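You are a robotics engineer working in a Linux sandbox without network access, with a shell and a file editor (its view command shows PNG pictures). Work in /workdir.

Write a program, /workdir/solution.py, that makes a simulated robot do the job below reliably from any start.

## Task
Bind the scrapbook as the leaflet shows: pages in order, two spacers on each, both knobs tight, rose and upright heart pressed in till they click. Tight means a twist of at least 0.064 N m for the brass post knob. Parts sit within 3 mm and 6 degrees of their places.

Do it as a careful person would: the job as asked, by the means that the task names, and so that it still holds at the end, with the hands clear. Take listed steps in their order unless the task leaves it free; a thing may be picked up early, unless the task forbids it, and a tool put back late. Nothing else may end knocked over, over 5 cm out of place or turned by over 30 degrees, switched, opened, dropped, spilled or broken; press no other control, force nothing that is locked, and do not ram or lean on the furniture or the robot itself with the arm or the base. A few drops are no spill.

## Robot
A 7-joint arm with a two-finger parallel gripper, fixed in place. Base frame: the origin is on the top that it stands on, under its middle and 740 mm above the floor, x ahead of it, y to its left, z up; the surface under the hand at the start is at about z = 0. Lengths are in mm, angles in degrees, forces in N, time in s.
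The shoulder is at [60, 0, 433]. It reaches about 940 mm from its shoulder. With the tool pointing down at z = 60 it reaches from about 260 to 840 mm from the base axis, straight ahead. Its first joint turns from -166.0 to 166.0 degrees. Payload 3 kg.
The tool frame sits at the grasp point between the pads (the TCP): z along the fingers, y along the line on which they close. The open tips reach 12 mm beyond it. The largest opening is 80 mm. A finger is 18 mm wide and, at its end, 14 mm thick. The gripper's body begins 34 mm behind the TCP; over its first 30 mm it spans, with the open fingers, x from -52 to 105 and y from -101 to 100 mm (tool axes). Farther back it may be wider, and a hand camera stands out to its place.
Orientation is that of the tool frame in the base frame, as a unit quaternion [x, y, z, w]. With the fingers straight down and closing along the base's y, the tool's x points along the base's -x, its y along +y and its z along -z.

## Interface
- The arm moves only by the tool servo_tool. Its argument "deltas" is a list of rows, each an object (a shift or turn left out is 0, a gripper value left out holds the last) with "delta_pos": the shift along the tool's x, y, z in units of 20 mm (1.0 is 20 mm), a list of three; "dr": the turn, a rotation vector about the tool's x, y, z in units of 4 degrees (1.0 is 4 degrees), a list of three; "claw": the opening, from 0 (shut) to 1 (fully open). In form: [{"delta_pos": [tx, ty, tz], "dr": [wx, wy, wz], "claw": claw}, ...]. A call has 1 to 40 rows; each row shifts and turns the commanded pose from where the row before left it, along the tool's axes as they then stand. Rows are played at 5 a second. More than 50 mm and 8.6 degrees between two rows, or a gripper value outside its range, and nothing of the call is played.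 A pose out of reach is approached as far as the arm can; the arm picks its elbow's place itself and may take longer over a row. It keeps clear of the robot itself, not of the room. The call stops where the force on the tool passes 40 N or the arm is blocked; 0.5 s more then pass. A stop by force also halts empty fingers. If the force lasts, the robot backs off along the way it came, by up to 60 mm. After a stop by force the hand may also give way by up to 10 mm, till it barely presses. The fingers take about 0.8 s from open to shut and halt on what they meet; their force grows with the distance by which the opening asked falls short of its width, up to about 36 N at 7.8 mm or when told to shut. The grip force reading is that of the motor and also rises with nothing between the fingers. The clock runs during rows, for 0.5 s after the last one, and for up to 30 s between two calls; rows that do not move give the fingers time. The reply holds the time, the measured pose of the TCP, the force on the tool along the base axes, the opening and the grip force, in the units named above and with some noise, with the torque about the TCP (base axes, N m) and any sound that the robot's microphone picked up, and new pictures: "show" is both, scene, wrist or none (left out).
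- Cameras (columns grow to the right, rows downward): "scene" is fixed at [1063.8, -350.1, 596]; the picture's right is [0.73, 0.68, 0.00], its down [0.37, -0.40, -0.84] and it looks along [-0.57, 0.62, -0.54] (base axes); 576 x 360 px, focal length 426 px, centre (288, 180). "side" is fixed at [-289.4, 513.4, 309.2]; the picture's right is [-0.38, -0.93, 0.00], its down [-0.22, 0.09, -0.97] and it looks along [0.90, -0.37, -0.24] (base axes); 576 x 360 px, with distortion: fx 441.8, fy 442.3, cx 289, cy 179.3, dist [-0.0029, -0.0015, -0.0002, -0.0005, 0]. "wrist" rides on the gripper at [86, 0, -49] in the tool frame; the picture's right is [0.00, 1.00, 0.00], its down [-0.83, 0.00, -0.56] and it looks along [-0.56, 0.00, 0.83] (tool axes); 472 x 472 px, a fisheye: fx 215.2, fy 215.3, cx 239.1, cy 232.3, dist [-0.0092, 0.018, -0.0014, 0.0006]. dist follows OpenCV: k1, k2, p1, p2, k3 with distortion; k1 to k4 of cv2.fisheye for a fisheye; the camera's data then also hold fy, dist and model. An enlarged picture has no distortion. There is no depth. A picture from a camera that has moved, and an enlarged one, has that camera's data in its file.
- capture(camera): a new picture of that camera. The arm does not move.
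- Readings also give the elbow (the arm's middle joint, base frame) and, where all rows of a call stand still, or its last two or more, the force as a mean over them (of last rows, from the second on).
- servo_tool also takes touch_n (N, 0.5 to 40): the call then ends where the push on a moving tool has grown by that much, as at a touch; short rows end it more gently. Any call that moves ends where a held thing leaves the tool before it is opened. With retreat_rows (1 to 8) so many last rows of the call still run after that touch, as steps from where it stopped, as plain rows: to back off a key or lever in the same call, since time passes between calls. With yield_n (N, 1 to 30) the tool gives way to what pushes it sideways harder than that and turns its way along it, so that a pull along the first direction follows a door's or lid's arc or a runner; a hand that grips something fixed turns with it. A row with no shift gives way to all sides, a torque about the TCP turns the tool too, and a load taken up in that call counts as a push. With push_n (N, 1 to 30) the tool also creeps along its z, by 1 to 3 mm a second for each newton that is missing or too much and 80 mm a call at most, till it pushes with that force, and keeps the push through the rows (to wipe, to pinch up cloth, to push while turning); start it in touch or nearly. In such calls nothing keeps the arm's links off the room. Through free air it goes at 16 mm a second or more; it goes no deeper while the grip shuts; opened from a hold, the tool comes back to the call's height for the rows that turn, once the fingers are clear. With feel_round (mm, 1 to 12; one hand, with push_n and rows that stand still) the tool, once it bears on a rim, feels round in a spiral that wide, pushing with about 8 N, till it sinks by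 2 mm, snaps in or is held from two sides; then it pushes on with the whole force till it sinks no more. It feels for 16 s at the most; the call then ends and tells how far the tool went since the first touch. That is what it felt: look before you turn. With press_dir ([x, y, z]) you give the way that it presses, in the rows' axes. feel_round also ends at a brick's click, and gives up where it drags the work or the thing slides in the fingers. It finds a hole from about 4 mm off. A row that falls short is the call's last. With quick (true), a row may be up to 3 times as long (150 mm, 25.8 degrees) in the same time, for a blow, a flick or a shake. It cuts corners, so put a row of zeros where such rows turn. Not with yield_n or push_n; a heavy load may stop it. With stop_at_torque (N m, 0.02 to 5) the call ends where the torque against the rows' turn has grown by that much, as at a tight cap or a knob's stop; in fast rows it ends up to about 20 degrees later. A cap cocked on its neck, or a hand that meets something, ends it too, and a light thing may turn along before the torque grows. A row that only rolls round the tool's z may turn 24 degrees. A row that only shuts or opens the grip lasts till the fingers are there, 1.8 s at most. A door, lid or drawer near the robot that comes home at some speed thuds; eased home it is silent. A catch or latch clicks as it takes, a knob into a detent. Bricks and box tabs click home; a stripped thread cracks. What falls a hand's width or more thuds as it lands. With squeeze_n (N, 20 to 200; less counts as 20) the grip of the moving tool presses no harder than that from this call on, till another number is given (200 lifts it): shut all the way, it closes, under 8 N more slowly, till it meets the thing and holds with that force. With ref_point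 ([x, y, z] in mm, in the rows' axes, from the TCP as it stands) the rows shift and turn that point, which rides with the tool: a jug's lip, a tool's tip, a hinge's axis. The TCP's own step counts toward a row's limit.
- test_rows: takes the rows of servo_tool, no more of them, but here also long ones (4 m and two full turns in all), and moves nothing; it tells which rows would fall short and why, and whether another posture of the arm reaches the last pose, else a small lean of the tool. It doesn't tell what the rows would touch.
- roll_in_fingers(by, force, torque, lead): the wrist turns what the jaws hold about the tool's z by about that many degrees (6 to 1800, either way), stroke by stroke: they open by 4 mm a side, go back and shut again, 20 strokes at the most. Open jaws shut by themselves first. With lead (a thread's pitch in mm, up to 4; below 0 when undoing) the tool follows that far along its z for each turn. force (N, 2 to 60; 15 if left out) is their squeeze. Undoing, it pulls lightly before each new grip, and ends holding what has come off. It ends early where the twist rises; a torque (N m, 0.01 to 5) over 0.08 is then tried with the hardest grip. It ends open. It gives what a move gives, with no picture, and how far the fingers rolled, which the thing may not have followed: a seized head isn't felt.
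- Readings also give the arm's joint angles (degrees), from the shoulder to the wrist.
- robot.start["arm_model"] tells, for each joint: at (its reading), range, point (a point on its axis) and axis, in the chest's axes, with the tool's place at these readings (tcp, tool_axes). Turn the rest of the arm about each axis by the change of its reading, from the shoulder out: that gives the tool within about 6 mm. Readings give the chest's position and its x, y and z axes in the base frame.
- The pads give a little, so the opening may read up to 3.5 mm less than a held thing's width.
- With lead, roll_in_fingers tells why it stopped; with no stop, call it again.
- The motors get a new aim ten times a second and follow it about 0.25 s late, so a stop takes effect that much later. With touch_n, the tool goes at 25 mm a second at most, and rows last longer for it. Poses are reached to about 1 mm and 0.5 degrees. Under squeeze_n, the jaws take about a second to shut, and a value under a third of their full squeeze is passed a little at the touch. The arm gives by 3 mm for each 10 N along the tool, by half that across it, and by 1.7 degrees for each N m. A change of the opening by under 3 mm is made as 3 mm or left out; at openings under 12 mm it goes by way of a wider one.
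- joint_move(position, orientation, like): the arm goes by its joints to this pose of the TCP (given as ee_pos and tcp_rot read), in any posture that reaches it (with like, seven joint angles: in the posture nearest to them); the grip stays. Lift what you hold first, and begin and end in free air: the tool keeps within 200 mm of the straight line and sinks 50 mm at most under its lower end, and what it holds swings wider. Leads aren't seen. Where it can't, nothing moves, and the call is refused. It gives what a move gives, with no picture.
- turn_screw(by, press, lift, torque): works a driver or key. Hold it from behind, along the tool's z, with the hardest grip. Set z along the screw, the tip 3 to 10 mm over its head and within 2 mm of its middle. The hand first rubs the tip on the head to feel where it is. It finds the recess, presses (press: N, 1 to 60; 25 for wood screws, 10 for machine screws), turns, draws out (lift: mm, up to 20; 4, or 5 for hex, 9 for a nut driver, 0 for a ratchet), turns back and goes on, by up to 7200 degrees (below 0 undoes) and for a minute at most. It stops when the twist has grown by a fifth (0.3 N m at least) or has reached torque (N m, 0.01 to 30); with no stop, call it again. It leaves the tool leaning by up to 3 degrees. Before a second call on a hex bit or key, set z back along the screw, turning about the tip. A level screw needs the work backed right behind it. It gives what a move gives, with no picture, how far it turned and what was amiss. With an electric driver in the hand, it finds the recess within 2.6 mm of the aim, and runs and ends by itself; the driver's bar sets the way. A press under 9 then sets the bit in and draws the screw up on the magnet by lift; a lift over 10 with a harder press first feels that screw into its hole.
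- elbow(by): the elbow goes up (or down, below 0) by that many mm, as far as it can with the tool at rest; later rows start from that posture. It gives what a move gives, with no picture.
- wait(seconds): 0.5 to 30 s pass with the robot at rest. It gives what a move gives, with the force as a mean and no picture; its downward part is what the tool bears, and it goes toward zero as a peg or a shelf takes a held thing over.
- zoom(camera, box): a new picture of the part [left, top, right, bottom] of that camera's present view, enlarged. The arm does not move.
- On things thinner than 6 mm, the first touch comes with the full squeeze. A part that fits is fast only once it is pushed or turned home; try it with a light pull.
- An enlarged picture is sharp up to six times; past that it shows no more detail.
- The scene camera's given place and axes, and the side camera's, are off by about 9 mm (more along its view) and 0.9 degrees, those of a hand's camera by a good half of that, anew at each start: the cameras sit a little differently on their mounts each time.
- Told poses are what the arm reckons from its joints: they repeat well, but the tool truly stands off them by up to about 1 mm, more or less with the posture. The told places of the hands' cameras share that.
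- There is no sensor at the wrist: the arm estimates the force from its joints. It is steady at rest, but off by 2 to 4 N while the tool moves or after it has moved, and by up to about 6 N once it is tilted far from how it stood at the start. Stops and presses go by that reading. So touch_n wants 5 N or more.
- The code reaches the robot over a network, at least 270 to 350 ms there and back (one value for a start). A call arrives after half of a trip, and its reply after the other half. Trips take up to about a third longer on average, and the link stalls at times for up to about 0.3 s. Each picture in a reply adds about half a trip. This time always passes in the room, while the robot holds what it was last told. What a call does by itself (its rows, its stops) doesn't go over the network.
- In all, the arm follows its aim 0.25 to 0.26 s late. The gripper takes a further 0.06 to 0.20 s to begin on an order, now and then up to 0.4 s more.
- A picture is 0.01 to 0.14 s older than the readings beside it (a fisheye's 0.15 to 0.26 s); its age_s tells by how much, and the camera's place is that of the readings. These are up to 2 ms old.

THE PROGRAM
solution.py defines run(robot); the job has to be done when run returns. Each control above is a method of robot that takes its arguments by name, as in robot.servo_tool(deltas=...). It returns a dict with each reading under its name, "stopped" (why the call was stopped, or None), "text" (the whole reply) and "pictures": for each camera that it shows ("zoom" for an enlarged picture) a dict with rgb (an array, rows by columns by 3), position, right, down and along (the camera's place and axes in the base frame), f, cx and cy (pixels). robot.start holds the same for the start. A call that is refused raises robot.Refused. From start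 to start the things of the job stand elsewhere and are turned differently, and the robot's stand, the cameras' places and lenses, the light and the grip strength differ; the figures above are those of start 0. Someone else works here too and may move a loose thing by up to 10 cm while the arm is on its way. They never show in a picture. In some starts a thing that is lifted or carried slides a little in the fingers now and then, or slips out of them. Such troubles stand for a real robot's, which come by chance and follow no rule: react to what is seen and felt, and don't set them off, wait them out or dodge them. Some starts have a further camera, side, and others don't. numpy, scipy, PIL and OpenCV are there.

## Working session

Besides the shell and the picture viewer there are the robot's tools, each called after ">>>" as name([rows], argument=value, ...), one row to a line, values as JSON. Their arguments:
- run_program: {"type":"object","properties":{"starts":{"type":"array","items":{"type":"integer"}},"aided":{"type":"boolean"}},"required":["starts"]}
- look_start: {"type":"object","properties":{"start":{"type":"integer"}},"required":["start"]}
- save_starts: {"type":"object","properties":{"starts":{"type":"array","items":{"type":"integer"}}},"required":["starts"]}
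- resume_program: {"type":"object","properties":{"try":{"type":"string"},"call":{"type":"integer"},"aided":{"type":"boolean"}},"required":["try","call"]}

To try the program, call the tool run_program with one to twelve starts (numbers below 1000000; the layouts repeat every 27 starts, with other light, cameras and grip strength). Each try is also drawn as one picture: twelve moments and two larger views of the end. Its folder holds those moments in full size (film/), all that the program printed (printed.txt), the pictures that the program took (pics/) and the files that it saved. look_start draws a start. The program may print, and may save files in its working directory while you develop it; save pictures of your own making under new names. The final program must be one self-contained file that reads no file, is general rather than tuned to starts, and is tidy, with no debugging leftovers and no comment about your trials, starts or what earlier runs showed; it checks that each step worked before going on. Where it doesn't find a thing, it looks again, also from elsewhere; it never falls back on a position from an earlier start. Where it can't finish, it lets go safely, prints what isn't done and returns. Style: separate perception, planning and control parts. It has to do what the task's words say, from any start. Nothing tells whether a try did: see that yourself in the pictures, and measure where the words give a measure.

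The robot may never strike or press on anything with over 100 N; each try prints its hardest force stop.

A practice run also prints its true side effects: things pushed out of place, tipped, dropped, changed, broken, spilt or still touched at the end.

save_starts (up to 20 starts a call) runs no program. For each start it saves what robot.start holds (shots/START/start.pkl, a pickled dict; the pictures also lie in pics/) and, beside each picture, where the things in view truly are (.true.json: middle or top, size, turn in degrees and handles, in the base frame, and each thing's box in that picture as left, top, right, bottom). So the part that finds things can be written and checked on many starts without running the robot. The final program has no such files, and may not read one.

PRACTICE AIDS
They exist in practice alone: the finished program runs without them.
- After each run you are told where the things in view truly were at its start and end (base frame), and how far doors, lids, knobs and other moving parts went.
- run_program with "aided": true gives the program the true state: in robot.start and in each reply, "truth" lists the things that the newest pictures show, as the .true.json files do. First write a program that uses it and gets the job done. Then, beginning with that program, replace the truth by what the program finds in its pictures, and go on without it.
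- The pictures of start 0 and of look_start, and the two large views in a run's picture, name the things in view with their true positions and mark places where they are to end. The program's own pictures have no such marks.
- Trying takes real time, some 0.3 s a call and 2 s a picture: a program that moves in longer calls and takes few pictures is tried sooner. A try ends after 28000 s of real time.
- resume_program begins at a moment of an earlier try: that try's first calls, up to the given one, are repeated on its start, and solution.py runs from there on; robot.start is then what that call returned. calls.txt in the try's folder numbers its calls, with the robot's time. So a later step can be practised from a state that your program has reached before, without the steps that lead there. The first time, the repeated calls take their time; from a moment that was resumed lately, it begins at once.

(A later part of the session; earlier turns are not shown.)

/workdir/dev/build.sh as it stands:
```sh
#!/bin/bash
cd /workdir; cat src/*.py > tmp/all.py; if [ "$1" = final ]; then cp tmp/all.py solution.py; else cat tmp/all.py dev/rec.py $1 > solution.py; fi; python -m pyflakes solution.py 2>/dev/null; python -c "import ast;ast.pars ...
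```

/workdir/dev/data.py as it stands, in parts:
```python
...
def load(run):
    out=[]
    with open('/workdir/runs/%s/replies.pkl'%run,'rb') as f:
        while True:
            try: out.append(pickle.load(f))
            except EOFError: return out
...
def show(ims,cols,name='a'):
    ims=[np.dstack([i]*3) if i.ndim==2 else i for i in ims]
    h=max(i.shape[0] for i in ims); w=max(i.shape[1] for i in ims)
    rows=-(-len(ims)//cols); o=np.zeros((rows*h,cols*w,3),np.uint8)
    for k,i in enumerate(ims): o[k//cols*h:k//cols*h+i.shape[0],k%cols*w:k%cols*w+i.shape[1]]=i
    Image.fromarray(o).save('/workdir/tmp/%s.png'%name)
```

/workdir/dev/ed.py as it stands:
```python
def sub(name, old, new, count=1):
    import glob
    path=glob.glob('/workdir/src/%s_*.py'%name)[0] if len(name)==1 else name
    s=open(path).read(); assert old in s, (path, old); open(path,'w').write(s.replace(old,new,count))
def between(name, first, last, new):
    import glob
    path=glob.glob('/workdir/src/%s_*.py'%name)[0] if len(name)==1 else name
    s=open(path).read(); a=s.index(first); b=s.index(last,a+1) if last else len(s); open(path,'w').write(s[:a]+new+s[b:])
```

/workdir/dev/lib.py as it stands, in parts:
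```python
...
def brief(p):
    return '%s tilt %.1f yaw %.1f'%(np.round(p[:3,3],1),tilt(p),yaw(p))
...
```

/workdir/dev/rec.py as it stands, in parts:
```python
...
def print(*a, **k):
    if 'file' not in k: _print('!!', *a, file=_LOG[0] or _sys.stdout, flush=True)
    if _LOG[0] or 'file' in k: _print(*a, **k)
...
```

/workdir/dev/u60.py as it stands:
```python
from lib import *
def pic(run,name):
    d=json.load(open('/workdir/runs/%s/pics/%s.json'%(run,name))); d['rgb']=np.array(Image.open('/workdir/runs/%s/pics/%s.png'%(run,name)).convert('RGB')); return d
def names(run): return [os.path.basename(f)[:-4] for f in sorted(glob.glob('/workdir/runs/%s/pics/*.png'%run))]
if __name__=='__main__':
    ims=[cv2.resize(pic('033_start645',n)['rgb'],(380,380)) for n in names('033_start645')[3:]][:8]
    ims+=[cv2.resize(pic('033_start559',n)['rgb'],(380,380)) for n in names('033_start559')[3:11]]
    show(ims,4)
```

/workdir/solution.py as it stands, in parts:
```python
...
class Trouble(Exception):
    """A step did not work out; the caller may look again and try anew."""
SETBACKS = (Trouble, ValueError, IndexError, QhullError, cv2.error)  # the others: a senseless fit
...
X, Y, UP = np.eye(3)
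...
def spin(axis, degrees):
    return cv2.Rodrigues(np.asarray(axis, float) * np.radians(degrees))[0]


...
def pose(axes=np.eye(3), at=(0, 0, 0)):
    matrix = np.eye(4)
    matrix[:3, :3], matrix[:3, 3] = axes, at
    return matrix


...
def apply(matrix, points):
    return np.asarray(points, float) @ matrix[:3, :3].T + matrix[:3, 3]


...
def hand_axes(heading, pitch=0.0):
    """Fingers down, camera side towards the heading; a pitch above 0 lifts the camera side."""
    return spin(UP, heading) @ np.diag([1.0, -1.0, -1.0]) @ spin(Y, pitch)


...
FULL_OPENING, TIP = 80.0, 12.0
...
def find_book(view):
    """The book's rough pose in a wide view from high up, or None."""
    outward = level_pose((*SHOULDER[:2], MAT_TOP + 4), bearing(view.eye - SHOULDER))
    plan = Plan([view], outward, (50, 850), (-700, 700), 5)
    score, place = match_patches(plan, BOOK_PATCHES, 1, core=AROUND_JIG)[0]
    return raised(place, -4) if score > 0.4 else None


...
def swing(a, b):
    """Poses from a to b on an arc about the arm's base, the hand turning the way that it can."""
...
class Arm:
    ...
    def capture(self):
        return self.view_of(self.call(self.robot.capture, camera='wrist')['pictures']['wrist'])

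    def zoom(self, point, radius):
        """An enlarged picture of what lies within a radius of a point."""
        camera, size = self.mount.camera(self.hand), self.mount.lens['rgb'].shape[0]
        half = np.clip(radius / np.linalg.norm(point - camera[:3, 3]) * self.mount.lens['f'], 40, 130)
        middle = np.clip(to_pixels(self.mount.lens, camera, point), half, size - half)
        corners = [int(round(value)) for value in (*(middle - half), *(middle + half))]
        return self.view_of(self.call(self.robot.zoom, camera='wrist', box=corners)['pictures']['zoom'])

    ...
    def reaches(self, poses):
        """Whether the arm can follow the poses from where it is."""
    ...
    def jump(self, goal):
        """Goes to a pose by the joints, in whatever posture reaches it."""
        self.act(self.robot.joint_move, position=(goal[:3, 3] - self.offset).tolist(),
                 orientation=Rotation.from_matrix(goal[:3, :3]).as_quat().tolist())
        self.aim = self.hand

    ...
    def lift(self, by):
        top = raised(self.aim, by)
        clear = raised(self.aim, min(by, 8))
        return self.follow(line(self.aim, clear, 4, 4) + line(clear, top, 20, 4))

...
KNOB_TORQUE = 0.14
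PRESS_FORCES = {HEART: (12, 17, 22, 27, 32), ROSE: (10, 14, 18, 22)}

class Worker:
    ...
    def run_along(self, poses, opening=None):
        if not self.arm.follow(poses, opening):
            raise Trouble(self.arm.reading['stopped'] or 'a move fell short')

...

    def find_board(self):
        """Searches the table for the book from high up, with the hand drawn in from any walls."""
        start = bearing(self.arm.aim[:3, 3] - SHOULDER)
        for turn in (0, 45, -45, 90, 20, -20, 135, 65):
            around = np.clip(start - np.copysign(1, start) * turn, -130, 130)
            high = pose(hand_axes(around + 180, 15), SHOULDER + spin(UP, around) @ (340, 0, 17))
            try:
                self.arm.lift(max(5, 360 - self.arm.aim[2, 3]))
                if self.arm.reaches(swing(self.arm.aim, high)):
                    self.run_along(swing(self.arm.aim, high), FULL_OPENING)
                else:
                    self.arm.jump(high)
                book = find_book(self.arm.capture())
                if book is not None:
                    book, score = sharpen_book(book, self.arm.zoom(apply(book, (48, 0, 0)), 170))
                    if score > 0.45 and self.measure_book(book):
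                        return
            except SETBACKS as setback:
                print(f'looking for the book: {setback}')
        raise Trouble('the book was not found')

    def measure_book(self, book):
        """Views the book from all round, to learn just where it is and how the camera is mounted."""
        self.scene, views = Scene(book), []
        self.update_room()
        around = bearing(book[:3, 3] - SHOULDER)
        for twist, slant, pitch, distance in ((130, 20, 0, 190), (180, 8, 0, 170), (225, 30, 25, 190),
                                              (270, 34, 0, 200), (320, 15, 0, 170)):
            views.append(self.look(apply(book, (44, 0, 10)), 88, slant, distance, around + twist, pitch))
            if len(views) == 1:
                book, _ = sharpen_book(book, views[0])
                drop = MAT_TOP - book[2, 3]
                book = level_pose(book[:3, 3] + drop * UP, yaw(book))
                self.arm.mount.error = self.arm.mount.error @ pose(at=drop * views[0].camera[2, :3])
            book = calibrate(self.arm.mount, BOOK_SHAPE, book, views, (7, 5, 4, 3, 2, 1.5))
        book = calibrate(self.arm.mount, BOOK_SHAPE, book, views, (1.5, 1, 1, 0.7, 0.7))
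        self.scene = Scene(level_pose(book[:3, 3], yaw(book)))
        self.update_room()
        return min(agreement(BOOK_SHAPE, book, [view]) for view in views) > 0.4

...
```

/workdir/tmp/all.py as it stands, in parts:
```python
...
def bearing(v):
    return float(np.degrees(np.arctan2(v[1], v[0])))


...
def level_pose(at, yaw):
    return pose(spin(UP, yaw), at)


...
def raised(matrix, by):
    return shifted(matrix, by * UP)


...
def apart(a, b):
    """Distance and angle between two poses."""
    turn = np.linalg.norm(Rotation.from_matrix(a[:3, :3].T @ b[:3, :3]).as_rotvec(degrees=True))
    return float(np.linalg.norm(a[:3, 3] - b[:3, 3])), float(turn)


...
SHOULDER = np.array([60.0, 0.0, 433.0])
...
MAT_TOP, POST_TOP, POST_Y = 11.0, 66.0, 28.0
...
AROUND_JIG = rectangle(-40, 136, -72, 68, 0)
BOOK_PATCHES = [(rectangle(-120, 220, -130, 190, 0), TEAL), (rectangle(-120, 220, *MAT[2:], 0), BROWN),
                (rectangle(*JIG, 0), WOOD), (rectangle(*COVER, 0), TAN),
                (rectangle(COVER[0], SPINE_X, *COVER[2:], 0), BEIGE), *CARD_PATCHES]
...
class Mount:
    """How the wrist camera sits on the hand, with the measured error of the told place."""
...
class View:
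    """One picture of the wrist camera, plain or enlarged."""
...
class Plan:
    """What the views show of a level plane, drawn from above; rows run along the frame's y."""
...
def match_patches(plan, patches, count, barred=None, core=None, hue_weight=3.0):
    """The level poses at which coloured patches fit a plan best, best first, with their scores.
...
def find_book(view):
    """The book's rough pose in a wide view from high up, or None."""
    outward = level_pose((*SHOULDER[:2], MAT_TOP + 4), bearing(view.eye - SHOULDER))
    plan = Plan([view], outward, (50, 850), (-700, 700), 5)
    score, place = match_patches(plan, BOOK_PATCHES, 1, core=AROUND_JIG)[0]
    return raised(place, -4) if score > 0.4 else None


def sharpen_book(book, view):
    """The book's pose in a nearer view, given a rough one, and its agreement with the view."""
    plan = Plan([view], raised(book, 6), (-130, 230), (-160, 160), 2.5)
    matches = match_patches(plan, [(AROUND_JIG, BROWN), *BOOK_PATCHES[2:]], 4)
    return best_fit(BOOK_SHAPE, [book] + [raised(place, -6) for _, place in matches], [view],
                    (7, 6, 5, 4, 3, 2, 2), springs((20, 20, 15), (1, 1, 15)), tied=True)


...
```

```bash
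cd /workdir/dev; cat > u66.py <<'EOF'
from u60 import *
import multiprocessing as mp
S=pickle.load(open('/workdir/tmp/seqs.pkl','rb'))+[('033_start645',None)]
def find2(view,toward):
    outward = level_pose((*SHOULDER[:2], MAT_TOP + 4), toward)
    plan = Plan([view], outward, (50, 850), (-700, 700), 5)
    score, place = match_patches(plan, BOOK_PATCHES, 1, core=AROUND_JIG)[0]
    return raised(place, -4),score
def one(job):
    run,q=job
    m=Mount(pic(run,'000_wrist')); ref=None
    if q:
        V=[View(pic(run,n),m,80) for n in q[0][:2]]
        ref,_=sharpen_book(find_book(V[0]),V[1])
    out='%-13s'%run
    w=View(pic(run,'000_wrist'),m,80); toward=bearing(w.eye-SHOULDER)
    for v in (w,View(pic(run,'000_scene'),Mount(None),80)):
        b,s=find2(v,toward); b2,s2=sharpen_book(b,v)
        out+=' | %.2f %.2f %s'%(s,s2,brief(b2) if ref is None else '%4.0f %4.0f -> %4.0f %4.0f'%(*apart(b,ref),*apart(b2,ref)))
    return out
with mp.Pool(2) as p:
    for r in p.imap(one,S[::-1][:1]+S[::2]): print(r,flush=True)
EOF
time python u66.py
```

```text
033_start645  | 0.34 0.54 [468.6 144.8  12.4] tilt 0.3 yaw -0.1 | 0.40 0.39 [212.7 133.4  23.7] tilt 2.0 yaw 0.4
033_start617  | 0.45 0.55   11    3 ->   10    1 | 0.38 0.50   71    3 ->   84    1
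033_start559  | 0.49 0.60   15    3 ->    9    0 | 0.40 0.65   27    3 ->   14    1
033_start501  | 0.50 0.70   15    7 ->    6    0 | 0.39 0.26  274    5 ->  272   11
033_start443  | 0.34 0.33  258    8 ->  265    1 | 0.34 0.50   44    4 ->   32    3
033_start384  | 0.54 0.62    8    5 ->    2    0 | 0.43 0.65   12    7 ->   15    1
033_start324  | 0.34 0.32  129  180 ->  134  180 | 0.38 0.21  629    1 ->  504  173
032_start291  | 0.42 0.38  256    3 ->  262    1 | 0.38 0.40  276    3 ->  281    1
032_start142  | 0.42 0.68    2    4 ->    4    0 | 0.56 0.58    7    4 ->   10    0
030_start140  | 0.35 0.09  639    5 ->  492    1 | 0.54 0.61   16    5 ->   27    0
028_start161  | 0.54 0.24  224    2 ->  221    2 | 0.45 0.30  225    2 ->  234    1
028_start154  | 0.49 0.58    5    3 ->    5    0 | 0.41 0.64   14    3 ->   12    0
027_start133  | 0.56 0.51    6    2 ->    5    0 | 0.38 0.69   13    2 ->   16    1
027_start131  | 0.46 0.64    9    7 ->    2    1 | 0.37 0.12  661  173 ->  495   84
027_start129  | 0.55 0.60    6    6 ->    6    0 | 0.42 0.65    9    6 ->    6    1
027_start121  | 0.41 0.30  263    5 ->  266    1 | 0.56 0.59   31    5 ->   38    2
027_start114  | 0.50 0.61    4    1 ->    3    0 | 0.51 0.59   27    1 ->   23    1
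027_start112  | 0.44 0.33  254    1 ->  268    1 | 0.44 0.64   16    1 ->   16    1
026_start26   | 0.52 0.29  231    9 ->  232    2 | 0.47 0.32  208    3 ->  209    4
026_start23   | 0.43 0.61    9    3 ->    6    1 | 0.39 0.64   20    3 ->   12    1
025_start22   | 0.33 0.37  135  176 ->  132  179 | 0.48 0.62   26    4 ->   26    1
025_start20   | 0.52 0.48   16    4 ->   12    0 | 0.54 0.61   21    4 ->   13    1
024_start38   | 0.52 0.61    5    1 ->    4    1 | 0.42 0.65   20    1 ->   22    1
024_start35   | 0.50 0.39  270    3 ->  286    1 | 0.45 0.64    9    3 ->   21    1
023_start13   | 0.40 0.50   15    5 ->    6    1 | 0.40 0.64   15    5 ->   18    1
023_start10   | 0.45 0.36  260    3 ->  269    1 | 0.42 0.63   12    3 ->   13    0
022_start12   | 0.46 0.52   13    3 ->    8    1 | 0.47 0.62   27    3 ->   33    2
real	1m54.618s
user	3m39.438s
sys	0m0.467s
```

```bash
cd /workdir/dev; cat > p11.py <<'EOF'
from ed import *
sub('h','(12, 17, 22, 27, 32)','(12, 17, 22, 26, 30)')
sub('e','''    """The book's rough pose in a wide view from high up, or None."""''','''    """The book's rough pose in a wide view, or None."""''')
sub('e','return raised(place, -4) if score > 0.4 else None','return raised(place, -4) if score > 0.3 else None')
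between('h','    def find_board(self):','    def measure_book(','''    def find_board(self):
        """Searches the table for the book: from high up, and in the picture from where the hand was."""
        first = self.arm.capture()
        start = bearing(self.arm.aim[:3, 3] - SHOULDER)
        for turn in (0, 45, None, -45, 90, 20, -20, 135, 65):
            try:
                wide = first if turn is None else self.look_from_high(start - np.copysign(1, start) * turn)
                book = find_book(wide)
                if book is not None:
                    near = wide if wide is first else self.arm.zoom(apply(book, (48, 0, 0)), 170)
                    book, score = sharpen_book(book, near)
                    if score > 0.45 and self.measure_book(book):
                        return
            except SETBACKS as setback:
                print(f'looking for the book: {setback}')
        raise Trouble('the book was not found')

    def look_from_high(self, around):
        """A wide view in some direction from the arm, with the hand drawn in from any walls."""
        around = np.clip(around, -130, 130)
        high = pose(hand_axes(around + 180, 15), SHOULDER + spin(UP, around) @ (340, 0, 17))
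        self.arm.lift(max(5, 360 - self.arm.aim[2, 3]))
        if self.arm.reaches(swing(self.arm.aim, high)):
            self.run_along(swing(self.arm.aim, high), FULL_OPENING)
        else:
            self.arm.jump(high)
        return self.arm.capture()

''')
EOF
python p11.py; cd ..; dev/build.sh; python -c "import runpy; runpy.run_path('solution.py')"; awk 'length>105' src/*.py
```

```text
2440 solution.py
                wide = first if turn is None else self.look_from_high(start - np.copysign(1, start) * turn)
```

```bash
cd /workdir/dev; cat > p12.py <<'EOF'
from ed import *
sub('h','''        start = bearing(self.arm.aim[:3, 3] - SHOULDER)
        for turn in (0, 45, None,''','''        start = bearing(self.arm.aim[:3, 3] - SHOULDER)
        inward = -np.copysign(1, start)
        for turn in (0, 45, None,''')
sub('h','self.look_from_high(start - np.copysign(1, start) * turn)','self.look_from_high(start + inward * turn)')
EOF
python p12.py; cd ..; dev/build.sh; python -c "import runpy; runpy.run_path('solution.py')"; awk 'length>105' src/*.py
```

```text
2441 solution.py
```

>>> run_program(starts=[645,443,472,530])

```text
start 645: the program ran to its end; ended at 84 s after 43 calls; force stops 0; side effects: none; picture: runs/035_start645/film.png
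truly, at the start (base frame, mm): pink album page middle [264.0, 261.0, 16.0], turned 0.0 degrees; pearl spacer middle [523.0, 50.0, 4.0], turned 11.0 degrees; pearl spacer middle [378.0, 10.0, 4.0], turned -1.0 degrees; green album page middle [852.0, 86.0, 16.0], turned 147.0 degrees; pearl spacer middle [373.0, 295.0, 15.0], turned -167.0 degrees; pearl spacer middle [426.0, 204.0, 15.0], turned -178.0 degrees; yellow album page middle [264.0, 133.0, 16.0], turned 0.0 degrees; pearl spacer middle [368.0, 220.0, 15.0], turned 0.0 degrees; pearl spacer middle [424.0, 326.0, 15.0], turned -27.0 degrees; blue album page middle [834.0, 269.0, 16.0], turned 108.0 degrees; pearl spacer middle [269.0, 329.0, 15.0], turned 71.0 degrees; pearl spacer middle [381.0, 136.0, 15.0], turned 134.0 degrees; front cover middle [520.0, 271.0, 17.0], turned 0.0 degrees; brass post knob middle [722.0, 210.0, 19.0], turned -73.0 degrees; brass post knob middle [648.0, 160.0, 19.0], turned 0.0 degrees; red paper rose middle [629.0, 209.0, 23.0], turned 159.0 degrees
truly, at the end (base frame, mm): pink album page middle [264.0, 261.0, 16.0], turned 0.0 degrees; pearl spacer middle [523.0, 50.0, 4.0], turned 11.0 degrees; pearl spacer middle [378.0, 10.0, 4.0], turned -1.0 degrees; green album page middle [852.0, 86.0, 16.0], turned 147.0 degrees; pearl spacer middle [373.0, 295.0, 15.0], turned -167.0 degrees; pearl spacer middle [426.0, 204.0, 15.0], turned -178.0 degrees; yellow album page middle [264.0, 133.0, 16.0], turned 0.0 degrees; pearl spacer middle [368.0, 220.0, 15.0], turned 0.0 degrees; pearl spacer middle [424.0, 326.0, 15.0], turned -27.0 degrees; blue album page middle [834.0, 269.0, 16.0], turned 108.0 degrees; pearl spacer middle [269.0, 329.0, 15.0], turned 71.0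 degrees; pearl spacer middle [381.0, 136.0, 15.0], turned 134.0 degrees; front cover middle [520.0, 271.0, 17.0], turned 0.0 degrees; brass post knob middle [722.0, 210.0, 19.0], turned -73.0 degrees; brass post knob middle [648.0, 160.0, 19.0], turned 0.0 degrees; red paper rose middle [629.0, 209.0, 23.0], turned 159.0 degrees
Stopped: the book was not found. Not done: pink page, upper spacer on the pink page, lower spacer on the pink page, green page, upper spacer on the green page, lower spacer on the green page, yellow page, upper spacer on the yellow page, lower spacer on the yellow page, blue page, upper spacer on the blue page, lower spacer on the blue page, front cover, upper knob, lower knob, heart, rose.

start 443: the program ran to its end; ended at 1975 s after 1107 calls; force stops 0; side effects: none; picture: runs/035_start443/film.png
truly, at the start (base frame, mm): pink album page middle [149.0, 326.0, 16.0], turned 165.0 degrees; pearl spacer middle [456.0, 55.0, 4.0], turned -65.0 degrees; pearl spacer middle [375.0, 74.0, 4.0], turned 67.0 degrees; green album page middle [774.0, 115.0, 16.0], turned 117.0 degrees; pearl spacer middle [297.0, 356.0, 15.0], turned -22.0 degrees; pearl spacer middle [372.0, 281.0, 15.0], turned -145.0 degrees; yellow album page middle [214.0, 183.0, 16.0], turned 0.0 degrees; pearl spacer middle [343.0, 371.0, 15.0], turned -180.0 degrees; pearl spacer middle [251.0, 366.0, 15.0], turned -112.0 degrees; blue album page middle [811.0, 360.0, 16.0], turned 65.0 degrees; pearl spacer middle [367.0, 326.0, 15.0], turned -138.0 degrees; pearl spacer middle [562.0, 390.0, 7.0], turned 170.0 degrees; front cover middle [470.0, 321.0, 17.0], turned 0.0 degrees; brass post knob middle [576.0, 165.0, 19.0], turned -175.0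 degrees; brass post knob middle [696.0, 300.0, 19.0], turned -171.0 degrees; red paper rose middle [599.0, 275.0, 28.0], turned 0.0 degrees
truly, at the end (base frame, mm): pink album page middle [477.0, 194.0, 28.0], turned 0.0 degrees; pearl spacer middle [423.0, 167.0, 61.0], turned -49.0 degrees; pearl spacer middle [423.0, 167.0, 50.0], turned 79.0 degrees; green album page middle [477.0, 194.0, 39.0], turned -1.0 degrees; pearl spacer middle [423.0, 167.0, 29.0], turned -54.0 degrees; pearl spacer middle [423.0, 223.0, 50.0], turned -153.0 degrees; yellow album page middle [477.0, 195.0, 49.0], turned 0.0 degrees; pearl spacer middle [423.0, 222.0, 40.0], turned -166.0 degrees; pearl spacer middle [423.0, 223.0, 29.0], turned -146.0 degrees; blue album page middle [477.0, 195.0, 60.0], turned 0.0 degrees; pearl spacer middle [423.0, 167.0, 40.0], turned 167.0 degrees; pearl spacer middle [423.0, 223.0, 61.0], turned -103.0 degrees; front cover middle [470.0, 195.0, 71.0], turned 0.0 degrees; brass post knob middle [422.0, 167.0, 77.0], turned -170.0 degrees; brass post knob middle [422.0, 223.0, 77.0], turned -109.0 degrees; red paper rose middle [483.0, 183.0, 81.0], turned -59.0 degrees
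upper spacer on the green page: stopped in row 4: the held thing left the tool; the commanded pose is now the measured one
yellow page: the fingers did not close on the yellow page
blue page: the blue page was not lifted
lower spacer on the blue page: no spacer was found
lower spacer on the blue page: no spacer was found
upper knob: the knob was not lifted
The scrapbook is bound.

start 472: the program ran to its end; ended at 1414 s after 749 calls; force stops 0; side effects: none; picture: runs/035_start472/film.png
truly, at the start (base frame, mm): pink album page middle [155.0, 396.0, 16.0], turned 42.0 degrees; pearl spacer middle [421.0, 169.0, 15.0], turned 105.0 degrees; pearl spacer middle [519.0, 123.0, 4.0], turned 84.0 degrees; green album page middle [788.0, 152.0, 15.0], turned 157.0 degrees; pearl spacer middle [306.0, 315.0, 15.0], turned 13.0 degrees; pearl spacer middle [340.0, 422.0, 15.0], turned -108.0 degrees; yellow album page middle [214.0, 233.0, 16.0], turned 0.0 degrees; pearl spacer middle [372.0, 423.0, 15.0], turned 0.0 degrees; pearl spacer middle [442.0, 323.0, 15.0], turned -100.0 degrees; blue album page middle [747.0, 397.0, 16.0], turned 175.0 degrees; pearl spacer middle [363.0, 291.0, 15.0], turned -104.0 degrees; pearl spacer middle [324.0, 272.0, 15.0], turned 60.0 degrees; front cover middle [472.0, 395.0, 17.0], turned 0.0 degrees; brass post knob middle [726.0, 317.0, 19.0], turned 135.0 degrees; brass post knob middle [598.0, 260.0, 19.0], turned 0.0 degrees; red paper rose middle [599.0, 325.0, 28.0], turned 0.0 degrees
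truly, at the end (base frame, mm): pink album page middle [476.0, 244.0, 28.0], turned 0.0 degrees; pearl spacer middle [423.0, 272.0, 29.0], turned 124.0 degrees; pearl spacer middle [423.0, 272.0, 61.0], turned 113.0 degrees; green album page middle [477.0, 244.0, 39.0], turned 0.0 degrees; pearl spacer middle [422.0, 216.0, 50.0], turned -4.0 degrees; pearl spacer middle [423.0, 216.0, 29.0], turned -128.0 degrees; yellow album page middle [477.0, 244.0, 49.0], turned 0.0 degrees; pearl spacer middle [423.0, 217.0, 61.0], turned -24.0 degrees; pearl spacer middle [423.0, 272.0, 40.0], turned -100.0 degrees; blue album page middle [477.0, 243.0, 60.0], turned -1.0 degrees; pearl spacer middle [423.0, 216.0, 40.0], turned -121.0 degrees; pearl spacer middle [423.0, 272.0, 50.0], turned 55.0 degrees; front cover middle [471.0, 244.0, 71.0], turned 0.0 degrees; brass post knob middle [423.0, 216.0, 77.0], turned 153.0 degrees; brass post knob middle [423.0, 272.0, 77.0], turned -18.0 degrees; red paper rose middle [484.0, 232.0, 81.0], turned 1.0 degrees
pink page: the pink page was not lifted
heart: a heart is not where it was
The scrapbook is bound.

start 530: the program ran to its end; ended at 1377 s after 767 calls; force stops 0; side effects: none; picture: runs/035_start530/film.png
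truly, at the start (base frame, mm): pink album page middle [214.0, 311.0, 16.0], turned 0.0 degrees; pearl spacer middle [490.0, 82.0, 4.0], turned 48.0 degrees; pearl spacer middle [442.0, 60.0, 4.0], turned 96.0 degrees; green album page middle [782.0, 132.0, 16.0], turned 5.0 degrees; pearl spacer middle [379.0, 210.0, 15.0], turned 106.0 degrees; pearl spacer middle [392.0, 391.0, 7.0], turned 159.0 degrees; yellow album page middle [214.0, 183.0, 16.0], turned 0.0 degrees; pearl spacer middle [318.0, 270.0, 15.0], turned 0.0 degrees; pearl spacer middle [363.0, 315.0, 15.0], turned 39.0 degrees; blue album page middle [814.0, 343.0, 16.0], turned 112.0 degrees; pearl spacer middle [151.0, 390.0, 4.0], turned -178.0 degrees; pearl spacer middle [341.0, 378.0, 15.0], turned -47.0 degrees; front cover middle [470.0, 321.0, 17.0], turned 0.0 degrees; brass post knob middle [582.0, 125.0, 19.0], turned 40.0 degrees; brass post knob middle [598.0, 210.0, 19.0], turned 0.0 degrees; red paper rose middle [608.0, 264.0, 24.0], turned 176.0 degrees
truly, at the end (base frame, mm): pink album page middle [477.0, 194.0, 28.0], turned -1.0 degrees; pearl spacer middle [423.0, 167.0, 61.0], turned 57.0 degrees; pearl spacer middle [423.0, 223.0, 61.0], turned 115.0 degrees; green album page middle [477.0, 194.0, 39.0], turned -1.0 degrees; pearl spacer middle [422.0, 166.0, 29.0], turned 90.0 degrees; pearl spacer middle [423.0, 166.0, 50.0], turned -143.0 degrees; yellow album page middle [477.0, 194.0, 49.0], turned -1.0 degrees; pearl spacer middle [422.0, 166.0, 40.0], turned -19.0 degrees; pearl spacer middle [423.0, 223.0, 50.0], turned 24.0 degrees; blue album page middle [477.0, 195.0, 60.0], turned 0.0 degrees; pearl spacer middle [423.0, 223.0, 29.0], turned -69.0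 degrees; front cover middle [471.0, 194.0, 71.0], turned 0.0 degrees; brass post knob middle [422.0, 167.0, 77.0], turned 105.0 degrees; brass post knob middle [423.0, 223.0, 77.0], turned -1.0 degrees; red paper rose middle [482.0, 182.0, 81.0], turned 148.0 degrees; heart charm middle [483.0, 214.0, 77.0], turned 1.0 degrees
The scrapbook is bound.
```

```bash
cd /workdir/runs; grep -v "test_rows" 035_start645/log.txt | cut -c1-200 | head -70
```

```text
  #1 w2 capture  taken
  #2 w5 go deltas=6 t2.4 ; [514.1, 43.2, 359.7] ; F[-0.6, -0.2, 0.2] ; w79.9 ; q[3.3, -10.2, 2.1, 141.5, 0.5, 48.6, 5.1]
  #4 w8 go deltas=6 t4.7 ; [398.8, 32.2, 449.9] ; F[0.1, 1.7, 1.6] ; w79.9 ; q[4.1, -28.3, 1.1, 141.8, 0.5, 81.2, -0.5]
  #5 w11 capture  taken
< find_book [213.6, 129.8, 11.0] t0.0 y5.3 (2.3s)
  #6 w18 zoom box=[218, 68, 358, 207] 2.23 times; it has an f, cx and cy of its own
< sharpen_book [204.9, 133.9, 3.5] t0.9 y0.1 0.35 
  #7 w22 go deltas=4 t10.4 ; [398.7, 32.0, 455.0] ; F[-0.5, 1.1, 1.0] ; mean force: [-0.69, 1.03, 1.07] ; w79.9 ; q[4.1, -28.4, 1.1, 141.2, 0.5, 82.1, -0.5]
  #9 w26 go deltas=9 t13.3 ; [322.0, -216.7, 449.9] ; F[-2.1, 0.6, 0.2] ; w79.9 ; q[-19.2, -29.6, -18.0, 141.5, -7.1, 82.2, 7.8]
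  #10 w29 capture  taken
< find_book [235.2, -302.5, 11.0] t0.0 y176.4 (2.0s)
  #11 w36 zoom box=[107, 102, 245, 240] 2.56 times; it has an f, cx and cy of its own
< sharpen_book [234.8, -314.4, 10.8] t0.9 y-170.8 0.19 
< find_book None (2.0s)
  #12 w45 go deltas=4 t20.9 ; [322.8, -216.9, 454.5] ; F[-0.7, 0.9, 0.3] ; mean force: [-0.74, 1.03, -0.02] ; w79.9 ; q[-19.2, -29.6, -17.9, 140.9, -7.1, 82.8, 7.7]
  #14 w51 go deltas=15 t25.1 ; [276.7, 262.8, 450.6] ; F[-0.1, -0.1, 0.1] ; w79.9 ; q[27.0, -30.1, 20.7, 141.4, 8.5, 82.3, -9.1]
  #15 w54 capture  taken
< find_book [-97.0, 646.4, 11.0] t0.0 y2.5 (2.8s)
  #16 w63 zoom box=[350, 177, 451, 278] 2.26 times; it has an f, cx and cy of its own
< sharpen_book [-52.0, 690.2, 11.9] t0.4 y-92.3 0.07 
  #17 w67 go deltas=4 t31.2 ; [276.8, 262.9, 455.1] ; F[-0.6, 0.8, 0.0] ; mean force: [-0.6, 0.71, -0.1] ; w79.9 ; q[26.9, -30.3, 20.6, 140.8, 8.5, 83.0, -9.1]
  #19 w74 go deltas=19 t36.3 ; [92.9, -338.2, 449.4] ; F[0.5, -0.6, 0.3] ; w79.9 ; q[-44.3, -34.9, -34.9, 141.2, -15.5, 84.1, 16.8]
  #20 w78 capture  taken
< find_book [840.9, -306.8, 11.0] t0.0 y179.5 (2.6s)
  #21 w85 zoom box=[388, 170, 472, 254] 2.02 times; it has an f, cx and cy of its own
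< sharpen_book [785.7, -353.4, 14.9] t0.5 y94.1 0.06 
  #22 w90 go deltas=4 t42.5 ; [93.6, -338.2, 453.9] ; F[0.6, -0.8, -0.8] ; mean force: [0.47, -0.69, -0.51] ; w79.9 ; q[-44.2, -35.0, -34.6, 140.6, -15.4, 84.8, 16.8]
  #24 w96 go deltas=13 t46.3 ; [390.3, -84.7, 449.7] ; F[0.8, -0.8, 0.2] ; w79.9 ; q[-6.5, -28.2, -7.0, 141.6, -2.8, 81.4, 3.0]
  #25 w98 capture  taken
< find_book [282.3, -310.5, 11.0] t0.0 y177.6 (2.0s)
  #26 w106 zoom box=[73, 91, 202, 220] 2.14 times; it has an f, cx and cy of its own
< sharpen_book [285.0, -300.8, 25.3] t0.8 y177.0 0.13 
  #27 w110 go deltas=4 t51.6 ; [390.2, -84.8, 454.2] ; F[0.6, -0.2, -1.0] ; mean force: [0.55, -0.18, -0.82] ; w79.9 ; q[-6.5, -28.4, -7.0, 141.1, -2.8, 82.1, 3.0]
  #29 w113 go deltas=8 t54.3 ; [368.2, 146.9, 449.8] ; F[0.6, 0.7, -0.4] ; w79.9 ; q[13.8, -28.3, 10.4, 141.5, 3.9, 81.5, -4.4]
  #30 w116 capture  taken
< find_book [-46.9, 638.7, 11.0] t0.0 y1.4 (2.4s)
  #31 w124 zoom box=[379, 119, 472, 211] 1.08 times; it has an f, cx and cy of its own
< sharpen_book [101.4, 528.8, 3.2] t0.5 y178.8 0.16 (1.0s)
  #32 w128 go deltas=4 t60.4 ; [369.3, 147.2, 454.8] ; F[0.3, 0.8, -0.7] ; mean force: [0.26, 0.83, -0.72] ; w79.9 ; q[13.8, -28.4, 10.3, 140.7, 4.0, 82.3, -4.3]
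  #34 w141 go deltas=21 t66.1 ; [-154.4, -260.7, 448.7] ; F[-1.2, -0.6, 0.3] ; w79.9 ; q[-83.3, -37.8, -39.5, 141.2, -18.6, 85.6, 20.3]
  #35 w144 capture  taken
< find_book [-345.3, -98.2, 11.0] t0.0 y86.7 (2.5s)
  #36 w152 zoom box=[67, 115, 193, 241] 2.27 times; it has an f, cx and cy of its own
< sharpen_book [-338.4, -106.1, 30.4] t1.3 y89.8 0.20 (1.0s)
  #37 w156 go deltas=4 t72.2 ; [-154.0, -260.9, 454.0] ; F[-0.4, 0.3, 0.3] ; mean force: [-0.5, 0.33, 0.52] ; w79.9 ; q[-83.2, -37.9, -39.2, 140.6, -18.5, 86.4, 20.3]
  #39 w163 go deltas=13 t75.8 ; [232.2, -292.7, 449.5] ; F[-1.2, -0.1, -0.2] ; w79.9 ; q[-44.4, -28.9, -13.2, 141.7, -5.7, 81.9, 6.1]
  #40 w165 capture  taken
< find_book [720.1, -306.4, 11.0] t0.0 y-179.5 (3.1s)
  #41 w173 zoom box=[310, 220, 415, 325] 2.68 times; it has an f, cx and cy of its own
< sharpen_book [711.9, -308.3, 8.9] t1.4 y-178.3 0.15 
!! Stopped: the book was not found. Not done: pink page, upper spacer on the pink page, lower spacer on the pink page, green page, upper spacer on the green page, lower spacer on the green page, yello
  #42 w178 go deltas=5 t82.6 ; [232.3, -293.1, 479.4] ; F[1.4, 0.4, -0.6] ; w79.9 ; q[-44.2, -29.7, -12.9, 137.9, -5.4, 86.5, 6.3]
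  #43 w180 go deltas=4 t84.2 ; [232.3, -293.0, 489.7] ; F[0.2, -0.9, 0.7] ; w79.9 ; q[-44.1, -30.0, -12.8, 136.5, -5.3, 88.0, 6.3]
END
```

```bash
cd /workdir/runs; for s in 443 472; do echo "=== $s"; grep -n -B7 -A1 '^!!' 035_start$s/log.txt | grep -v test_rows | cut -c1-330; done
```

```text
=== 443
251-  #194 w645 go deltas=2 squeeze_n=200 t280.1 ; [341.9, 369.7, 25.2] ; F[-1.0, 0.3, -0.3] ; mean force: [-0.96, 0.3, -0.49] ; w14.6 ; q[45.1, 43.8, 1.7, 136.3, -22.7, -6.6, -8.3]
252-  #195 w649 go deltas=5 t282.0 ; [342.3, 369.7, 61.0] ; F[-0.8, -0.1, -0.9] ; w14.6 ; q[42.4, 37.3, 4.3, 139.7, -23.0, -3.1, -8.5]
253-  #196 w651 zoom box=[188, 269, 280, 361] 4.17 times; it has an f, cx and cy of its own
254-< measure_hold part at [0.13, 0.13, 9.95] z-axis [-7.7, 0.4] 0.76 (expected part at [0.16, 0.0, 9.69] z-axis [-7.1, 0.1]) turn 0.7 
257-  #199 w656 go deltas=10 t284.7 ; [355.7, 351.4, 101.9] ; F[-0.8, 0.7, 0.4] ; w0.0 ; q[35.1, 29.7, 8.6, 144.0, -22.6, 0.6, -10.1] ; stopped in row 4: the held thing left the tool; the commanded pose is now the measured one
258:!! upper spacer on the green page: stopped in row 4: the held thing left the tool; the commanded pose is now the measured one
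259-> recover 
--
463-  #356 w1092 go deltas=4 t526.5 ; [219.4, 183.2, 69.4] ; F[0.1, -0.3, -0.1] ; mean force: [-0.19, -0.21, -0.11] ; w73.6 ; q[63.9, 26.4, -12.0, 158.3, 65.4, 27.6, -14.0]
464-  #357 w1094 zoom box=[118, 171, 353, 407] 1.34 times; it has an f, cx and cy of its own
465-  #358 w1101 go deltas=4 touch_n=8 t529.4 ; [218.9, 182.9, 41.3] ; F[0.5, 0.1, 1.0] ; mean force: [0.43, 0.17, 0.77] ; w73.6 ; q[61.3, 32.9, -8.7, 154.6, 71.3, 26.1, -19.6]
466-  #359 w1105 go deltas=8 touch_n=8 t531.9 ; [219.7, 183.1, 29.1] ; F[0.1, 0.4, 0.3] ; w73.6 ; q[60.2, 35.7, -7.5, 152.8, 73.3, 25.5, -21.7]
467-  #360 w1107 go deltas=2 squeeze_n=200 t533.7 ; [219.6, 183.1, 29.1] ; F[0.0, 0.6, 0.2] ; mean force: [0.06, 0.49, 0.18] ; w0.0 ; q[60.2, 35.7, -7.5, 152.8, 73.3, 25.5, -21.7]
468-  #361 w1109 go deltas=2 t535.6 ; [219.6, 183.1, 29.0] ; F[0.0, 0.5, 0.1] ; mean force: [0.08, 0.47, 0.18] ; w74.3 ; q[60.2, 35.7, -7.5, 152.8, 73.4, 25.5, -21.7]
469:!! yellow page: the fingers did not close on the yellow page
470-> recover 
--
664-  #517 w1625 go deltas=4 touch_n=8 t771.1 ; [771.5, 290.4, 38.6] ; F[0.0, 0.2, -0.3] ; mean force: [0.01, 0.28, -0.47] ; w74.0 ; q[22.8, 79.0, -1.2, 48.1, 1.5, 53.3, -42.9]
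665-  #518 w1627 go deltas=2 touch_n=8 t772.4 ; [771.6, 290.4, 38.7] ; F[0.1, 0.1, -0.5] ; w74.0 ; q[22.8, 79.0, -1.2, 48.1, 1.5, 53.3, -42.9]
666-  #519 w1629 go deltas=2 touch_n=8 t773.6 ; [770.3, 291.1, 38.5] ; F[-1.1, 0.9, -1.0] ; w74.0 ; q[22.9, 78.6, -1.1, 48.9, 1.4, 52.8, -43.3]
667-  #520 w1633 go deltas=8 touch_n=8 t776.1 ; [770.8, 291.4, 25.8] ; F[-0.3, 1.2, -0.1] ; w74.0 ; q[22.8, 81.5, -1.1, 45.4, 1.4, 53.4, -43.2]
668-  #521 w1643 go deltas=2 squeeze_n=200 t778.1 ; [770.8, 291.4, 25.9] ; F[-1.1, 0.9, 0.9] ; mean force: [-0.57, 1.01, 0.01] ; w65.3 ; q[22.8, 81.5, -1.1, 45.5, 1.4, 53.4, -43.2]
669-< threaded_hole None 
670-  #522 w1650 go deltas=5 t780.3 ; [770.7, 291.4, 62.0] ; F[-0.3, 0.3, -0.5] ; w0.0 ; q[22.8, 74.4, -0.9, 53.3, 1.2, 52.7, -43.2] ; stopped in row 5: the held thing left the tool; the commanded pose is now the measured one
671:!! blue page: the blue page was not lifted
672-> recover 
--
806-  #628 w1982 go deltas=2 t935.5 ; [421.1, 222.3, 69.8] ; F[-0.5, 0.7, 0.3] ; mean force: [-0.36, 0.78, 0.37] ; w24.5 ; q[32.2, 32.1, 1.7, 145.3, 15.2, 2.5, -85.9]
807-  #629 w1984 go deltas=4 t937.1 ; [421.7, 222.3, 94.1] ; F[-1.6, 0.8, -0.7] ; w24.5 ; q[33.4, 27.4, 0.4, 147.0, 14.5, 5.4, -85.1]
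809-  #631 w1987 go deltas=5 t939.4 ; [420.0, 228.9, 113.0] ; F[-0.5, 0.9, -0.2] ; mean force: [-0.59, 0.89, -0.22] ; w24.5 ; q[36.6, 23.9, -2.0, 147.8, 13.4, 8.4, -82.8]
810-  #632 w1989 zoom box=[194, 207, 276, 289] 5.55 times; it has an f, cx and cy of its own
811-< find_on_seat [-0.6, -0.4, 0.9] t2.3 y1.1 0.67 
812-> do ======== lower spacer on the blue page (call 632)
813:!! lower spacer on the blue page: no spacer was found
814-> recover 
--
870-  #680 w2135 go deltas=35 t1018.2 ; [424.9, 160.6, 112.9] ; F[-0.3, 0.8, -2.1] ; mean force: [-0.41, 0.81, -1.7] ; w79.9 ; q[62.6, 27.0, -27.2, 148.0, 57.3, 14.2, 36.5]
871-  #681 w2137 zoom box=[196, 209, 278, 291] 5.54 times; it has an f, cx and cy of its own
872-< find_on_seat [-0.2, -0.1, -0.0] t1.9 y1.0 0.21 
874-  #683 w2147 go deltas=30 t1026.1 ; [400.9, 171.6, 109.5] ; F[0.0, 2.6, -1.5] ; mean force: [0.1, 2.32, -1.83] ; w79.9 ; q[67.5, 31.0, -40.3, 157.8, -34.2, -15.1, -97.8]
875-  #684 w2149 zoom box=[193, 207, 275, 289] 5.55 times; it has an f, cx and cy of its own
876-< find_on_seat [-0.4, -0.1, 3.7] t2.3 y0.2 0.24 
877:!! lower spacer on the blue page: no spacer was found
878-> recover 
--
1054-  #823 w2629 go deltas=3 t1237.5 ; [697.4, 170.5, 65.6] ; F[-0.4, 0.2, -0.7] ; mean force: [-0.33, 0.2, -0.53] ; w29.9 ; q[-2.8, 55.5, 18.7, 94.7, -27.6, 34.4, -119.1]
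1055-  #824 w2633 go deltas=4 touch_n=8 t1239.9 ; [697.9, 170.4, 37.2] ; F[0.6, 1.2, -0.3] ; mean force: [0.44, 0.94, -0.54] ; w29.9 ; q[-0.8, 59.0, 16.4, 92.3, -26.5, 32.5, -119.9]
1056-  #825 w2635 go deltas=2 touch_n=8 t1241.2 ; [698.8, 170.6, 37.1] ; F[-1.9, 1.5, -0.6] ; w29.9 ; q[-0.4, 59.1, 16.1, 91.8, -26.6, 33.0, -119.6]
1057-  #826 w2639 go deltas=8 touch_n=8 t1243.6 ; [699.1, 171.0, 25.5] ; F[-0.7, 1.0, -1.0] ; w29.9 ; q[0.0, 60.8, 15.8, 90.7, -26.9, 32.4, -119.5]
1058-  #827 w2646 go deltas=2 squeeze_n=200 t1245.1 ; [699.1, 170.9, 25.6] ; F[-0.7, 0.8, -0.9] ; mean force: [-0.72, 0.89, -0.88] ; w20.7 ; q[0.0, 60.8, 15.8, 90.7, -26.9, 32.4, -119.5]
1059-  #828 w2657 go deltas=5 t1246.8 ; [698.0, 170.4, 60.7] ; F[-0.8, 0.3, -1.0] ; w0.0 ; q[-1.2, 55.9, 17.1, 94.2, -26.3, 34.1, -119.6] ; stopped in row 5: the held thing left the tool; the commanded pose is now the measured one
1060:!! upper knob: the knob was not lifted
1061-> recover 
--
1420-  #1101 w4956 go deltas=5 t1967.3 ; [443.5, 249.4, 178.0] ; F[-1.1, -0.6, -1.0] ; mean force: [-1.23, 0.07, -0.73] ; w79.7 ; q[-6.5, 18.8, 34.9, 144.0, -28.8, 22.8, -66.2]
1421-  #1102 w4958 zoom box=[150, 36, 323, 208] 1.71 times; it has an f, cx and cy of its own
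1423-  #1104 w4961 go deltas=5 t1970.1 ; [481.8, 182.7, 137.2] ; F[-0.1, 0.2, -0.1] ; mean force: [0.01, -0.22, -0.3] ; w79.7 ; q[-8.7, 25.6, 25.9, 141.4, -36.4, 18.6, -70.0]
1424-  #1105 w4963 zoom box=[152, 176, 317, 340] 2.47 times; it has an f, cx and cy of its own
1425-< find_on_seat [-0.9, -0.2, 1.1] t1.4 y-59.7 0.85 
1426-< is_there True rose [481.4, 182.3, 77.9] t1.4 y-59.6 [0.78, 0.92] 
1427:!! The scrapbook is bound.
1428-  #1106 w4966 go deltas=5 t1973.1 ; [481.9, 183.0, 166.4] ; F[0.0, -0.3, -0.8] ; w79.7 ; q[-13.1, 20.8, 31.6, 143.1, -30.6, 21.6, -74.5]
=== 472
52-  #39 w142 go deltas=4 t68.0 ; [160.5, 400.3, 66.0] ; F[-0.3, 0.1, -0.3] ; mean force: [0.08, -0.07, -0.64] ; w74.0 ; q[22.4, 44.8, 39.0, 138.6, -82.8, 26.7, -88.3]
53-  #40 w145 zoom box=[108, 130, 368, 390] 1.25 times; it has an f, cx and cy of its own
54-  #41 w148 go deltas=4 touch_n=8 t71.1 ; [160.7, 399.8, 38.1] ; F[-0.1, -0.3, 0.0] ; mean force: [-0.11, -0.34, -0.02] ; w74.0 ; q[24.2, 49.6, 36.3, 135.5, -88.2, 27.0, -84.8]
55-  #42 w151 go deltas=8 touch_n=8 t73.7 ; [160.1, 399.7, 26.7] ; F[-0.5, 0.5, -0.1] ; w74.0 ; q[25.3, 51.5, 35.1, 134.1, -90.1, 26.9, -83.5]
56-  #43 w158 go deltas=2 squeeze_n=200 t75.7 ; [160.2, 399.7, 26.2] ; F[0.3, -0.3, 0.6] ; mean force: [0.25, 0.05, 0.17] ; w65.1 ; q[25.3, 51.6, 35.0, 134.1, -90.1, 26.9, -83.6]
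57-< threaded_hole None 
58-  #44 w164 go deltas=5 t77.4 ; [160.4, 399.8, 62.9] ; F[0.9, 0.0, -1.2] ; w16.7 ; q[22.0, 45.7, 39.0, 138.4, -83.7, 26.8, -87.9] ; stopped in row 5: the held thing left the tool; the commanded pose is now the measured one
59:!! pink page: the pink page was not lifted
60-> recover 
--
766-< sight_cover [-0.3, -0.0, 53.7] t0.0 y-1.2 0.72 
768-  #599 w3512 go deltas=10 t1191.9 ; [727.1, 160.5, 141.4] ; F[-1.7, -0.9, 0.2] ; mean force: [-1.07, -1.16, 0.26] ; w79.9 ; q[18.6, 47.2, -5.7, 92.6, 6.3, 40.6, 60.4]
769-  #600 w3514 zoom box=[149, 28, 327, 206] 1.58 times; it has an f, cx and cy of its own
771-  #602 w3518 go deltas=5 t1195.1 ; [679.4, 219.3, 100.8] ; F[-0.6, -0.9, 0.8] ; mean force: [-0.65, -0.81, 0.62] ; w79.9 ; q[24.3, 48.0, -5.0, 98.8, 6.6, 33.5, 66.0]
772-  #603 w3520 zoom box=[150, 169, 322, 340] 2.35 times; it has an f, cx and cy of its own
773:!! heart: a heart is not where it was
774-> recover 
--
949-  #743 w4005 go deltas=5 t1406.0 ; [483.3, 307.5, 179.2] ; F[-1.3, -2.2, 1.0] ; mean force: [-1.54, -1.57, 0.95] ; w79.9 ; q[9.1, 24.2, 24.7, 131.9, -22.2, 27.3, -37.2]
950-  #744 w4007 zoom box=[148, 28, 324, 204] 1.58 times; it has an f, cx and cy of its own
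952-  #746 w4011 go deltas=5 t1409.1 ; [482.3, 231.4, 137.4] ; F[-2.1, -0.8, 0.2] ; mean force: [-2.0, -1.03, 0.24] ; w79.9 ; q[5.2, 25.9, 19.3, 138.3, -27.1, 18.7, -40.6]
953-  #747 w4012 zoom box=[150, 169, 322, 341] 2.35 times; it has an f, cx and cy of its own
954-< find_on_seat [0.6, -0.7, 1.4] t0.9 y2.0 0.93 
955-< is_there True rose [483.5, 230.0, 78.2] t0.9 y1.0 [0.95, 0.92] 
956:!! The scrapbook is bound.
957-  #748 w4016 go deltas=5 t1412.1 ; [482.0, 231.1, 167.6] ; F[-1.5, -0.9, 1.5] ; w79.9 ; q[1.9, 21.1, 23.5, 139.8, -22.8, 22.0, -43.9]
```

```bash
cd /workdir/dev; cat > u67.py <<'EOF'
from u60 import *
import multiprocessing as mp
def one(job):
    run,n=job
    m=Mount(pic(run,'000_wrist')); view=View(pic(run,n),m,80)
    outward = level_pose((*SHOULDER[:2], MAT_TOP + 4), bearing(view.eye - SHOULDER))
    plan = Plan([view], outward, (50, 850), (-700, 700), 5)
    out=run+' '+n
    for score,place in match_patches(plan, BOOK_PATCHES, 4, core=AROUND_JIG):
        b,s=sharpen_book(raised(place,-4),view); out+='\n    %.2f %s -> %s %.2f'%(score,brief(place),brief(b),s)
    return out
print(names('035_start645')[:6])
with mp.Pool(2) as p:
    for r in p.imap(one,[('035_start645','000_wrist'),('035_start645','001_wrist'),('035_start645','005_wrist'),('035_start443','001_wrist')]): print(r,flush=True)
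ims=[pic('035_start645',n)['rgb'] for n in ('000_wrist','001_wrist')]; show(ims,2)
EOF
time python u67.py
```

```text
['000_scene', '000_side', '000_wrist', '001_wrist', '005_wrist', '006_zoom']
035_start645 000_wrist
    0.34 [476.8 138.8  15. ] tilt 0.0 yaw 6.6 -> [468.6 144.8  12.4] tilt 0.3 yaw -0.1 0.54
    0.31 [475.4 149.8  15. ] tilt 0.0 yaw -5.4 -> [468.6 144.8  12.3] tilt 0.3 yaw -0.1 0.54
    0.31 [205.2 155.7  15. ] tilt 0.0 yaw -17.4 -> [196.6 143.9 -23.8] tilt 0.5 yaw 3.3 0.37
    0.30 [ 525.1 -461.3   15. ] tilt 0.0 yaw -53.4 -> [ 709.5 -600.2   24.6] tilt 2.4 yaw 119.0 0.38
035_start645 001_wrist
    0.29 [ 530.2 -460.6   15. ] tilt 0.0 yaw -53.4 -> [ 719.3 -618.3   16.7] tilt 1.8 yaw 118.9 0.36
    0.29 [ 769.6 -301.3   15. ] tilt 0.0 yaw 174.6 -> [ 789.1 -303.   -18.6] tilt 1.0 yaw -173.8 0.16
    0.28 [204.3 143.6  15. ] tilt 0.0 yaw -5.4 -> [197.6 142.1 -21.4] tilt 0.5 yaw 4.0 0.35
    0.28 [205.2 155.7  15. ] tilt 0.0 yaw -17.4 -> [197.7 141.9 -21.1] tilt 0.5 yaw 4.1 0.35
035_start645 005_wrist
    0.38 [213.6 129.8  15. ] tilt 0.0 yaw 5.3 -> [206.1 121.8   7.9] tilt 0.5 yaw -0.1 0.34
    0.36 [212.4 140.8  15. ] tilt 0.0 yaw -6.7 -> [199.1 150.1 -38.4] tilt 0.6 yaw -8.1 0.26
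    0.33 [264.5 288.1  15. ] tilt 0.0 yaw -90.7 -> [201.7 147.  -25.7] tilt 0.4 yaw -10.3 0.24
    0.31 [211.9 119.9  15. ] tilt 0.0 yaw 17.3 -> [199.3 150.1 -37.7] tilt 0.5 yaw -8.2 0.26
035_start443 001_wrist
    0.37 [168.6 169.4  15. ] tilt 0.0 yaw 7.8 -> [160.6 182.9  10.3] tilt 1.2 yaw -0.4 0.34
    0.37 [162.9 184.6  15. ] tilt 0.0 yaw -4.2 -> [160.6 182.7  10.1] tilt 1.2 yaw -0.4 0.34
    0.34 [171.4 156.7  15. ] tilt 0.0 yaw 19.8 -> [160.7 183.   10.4] tilt 1.2 yaw -0.4 0.34
    0.34 [168.4 194.2  15. ] tilt 0.0 yaw -16.2 -> [160.6 182.7  10.2] tilt 1.2 yaw -0.4 0.34
real	0m15.688s
user	0m28.297s
sys	0m0.286s
```

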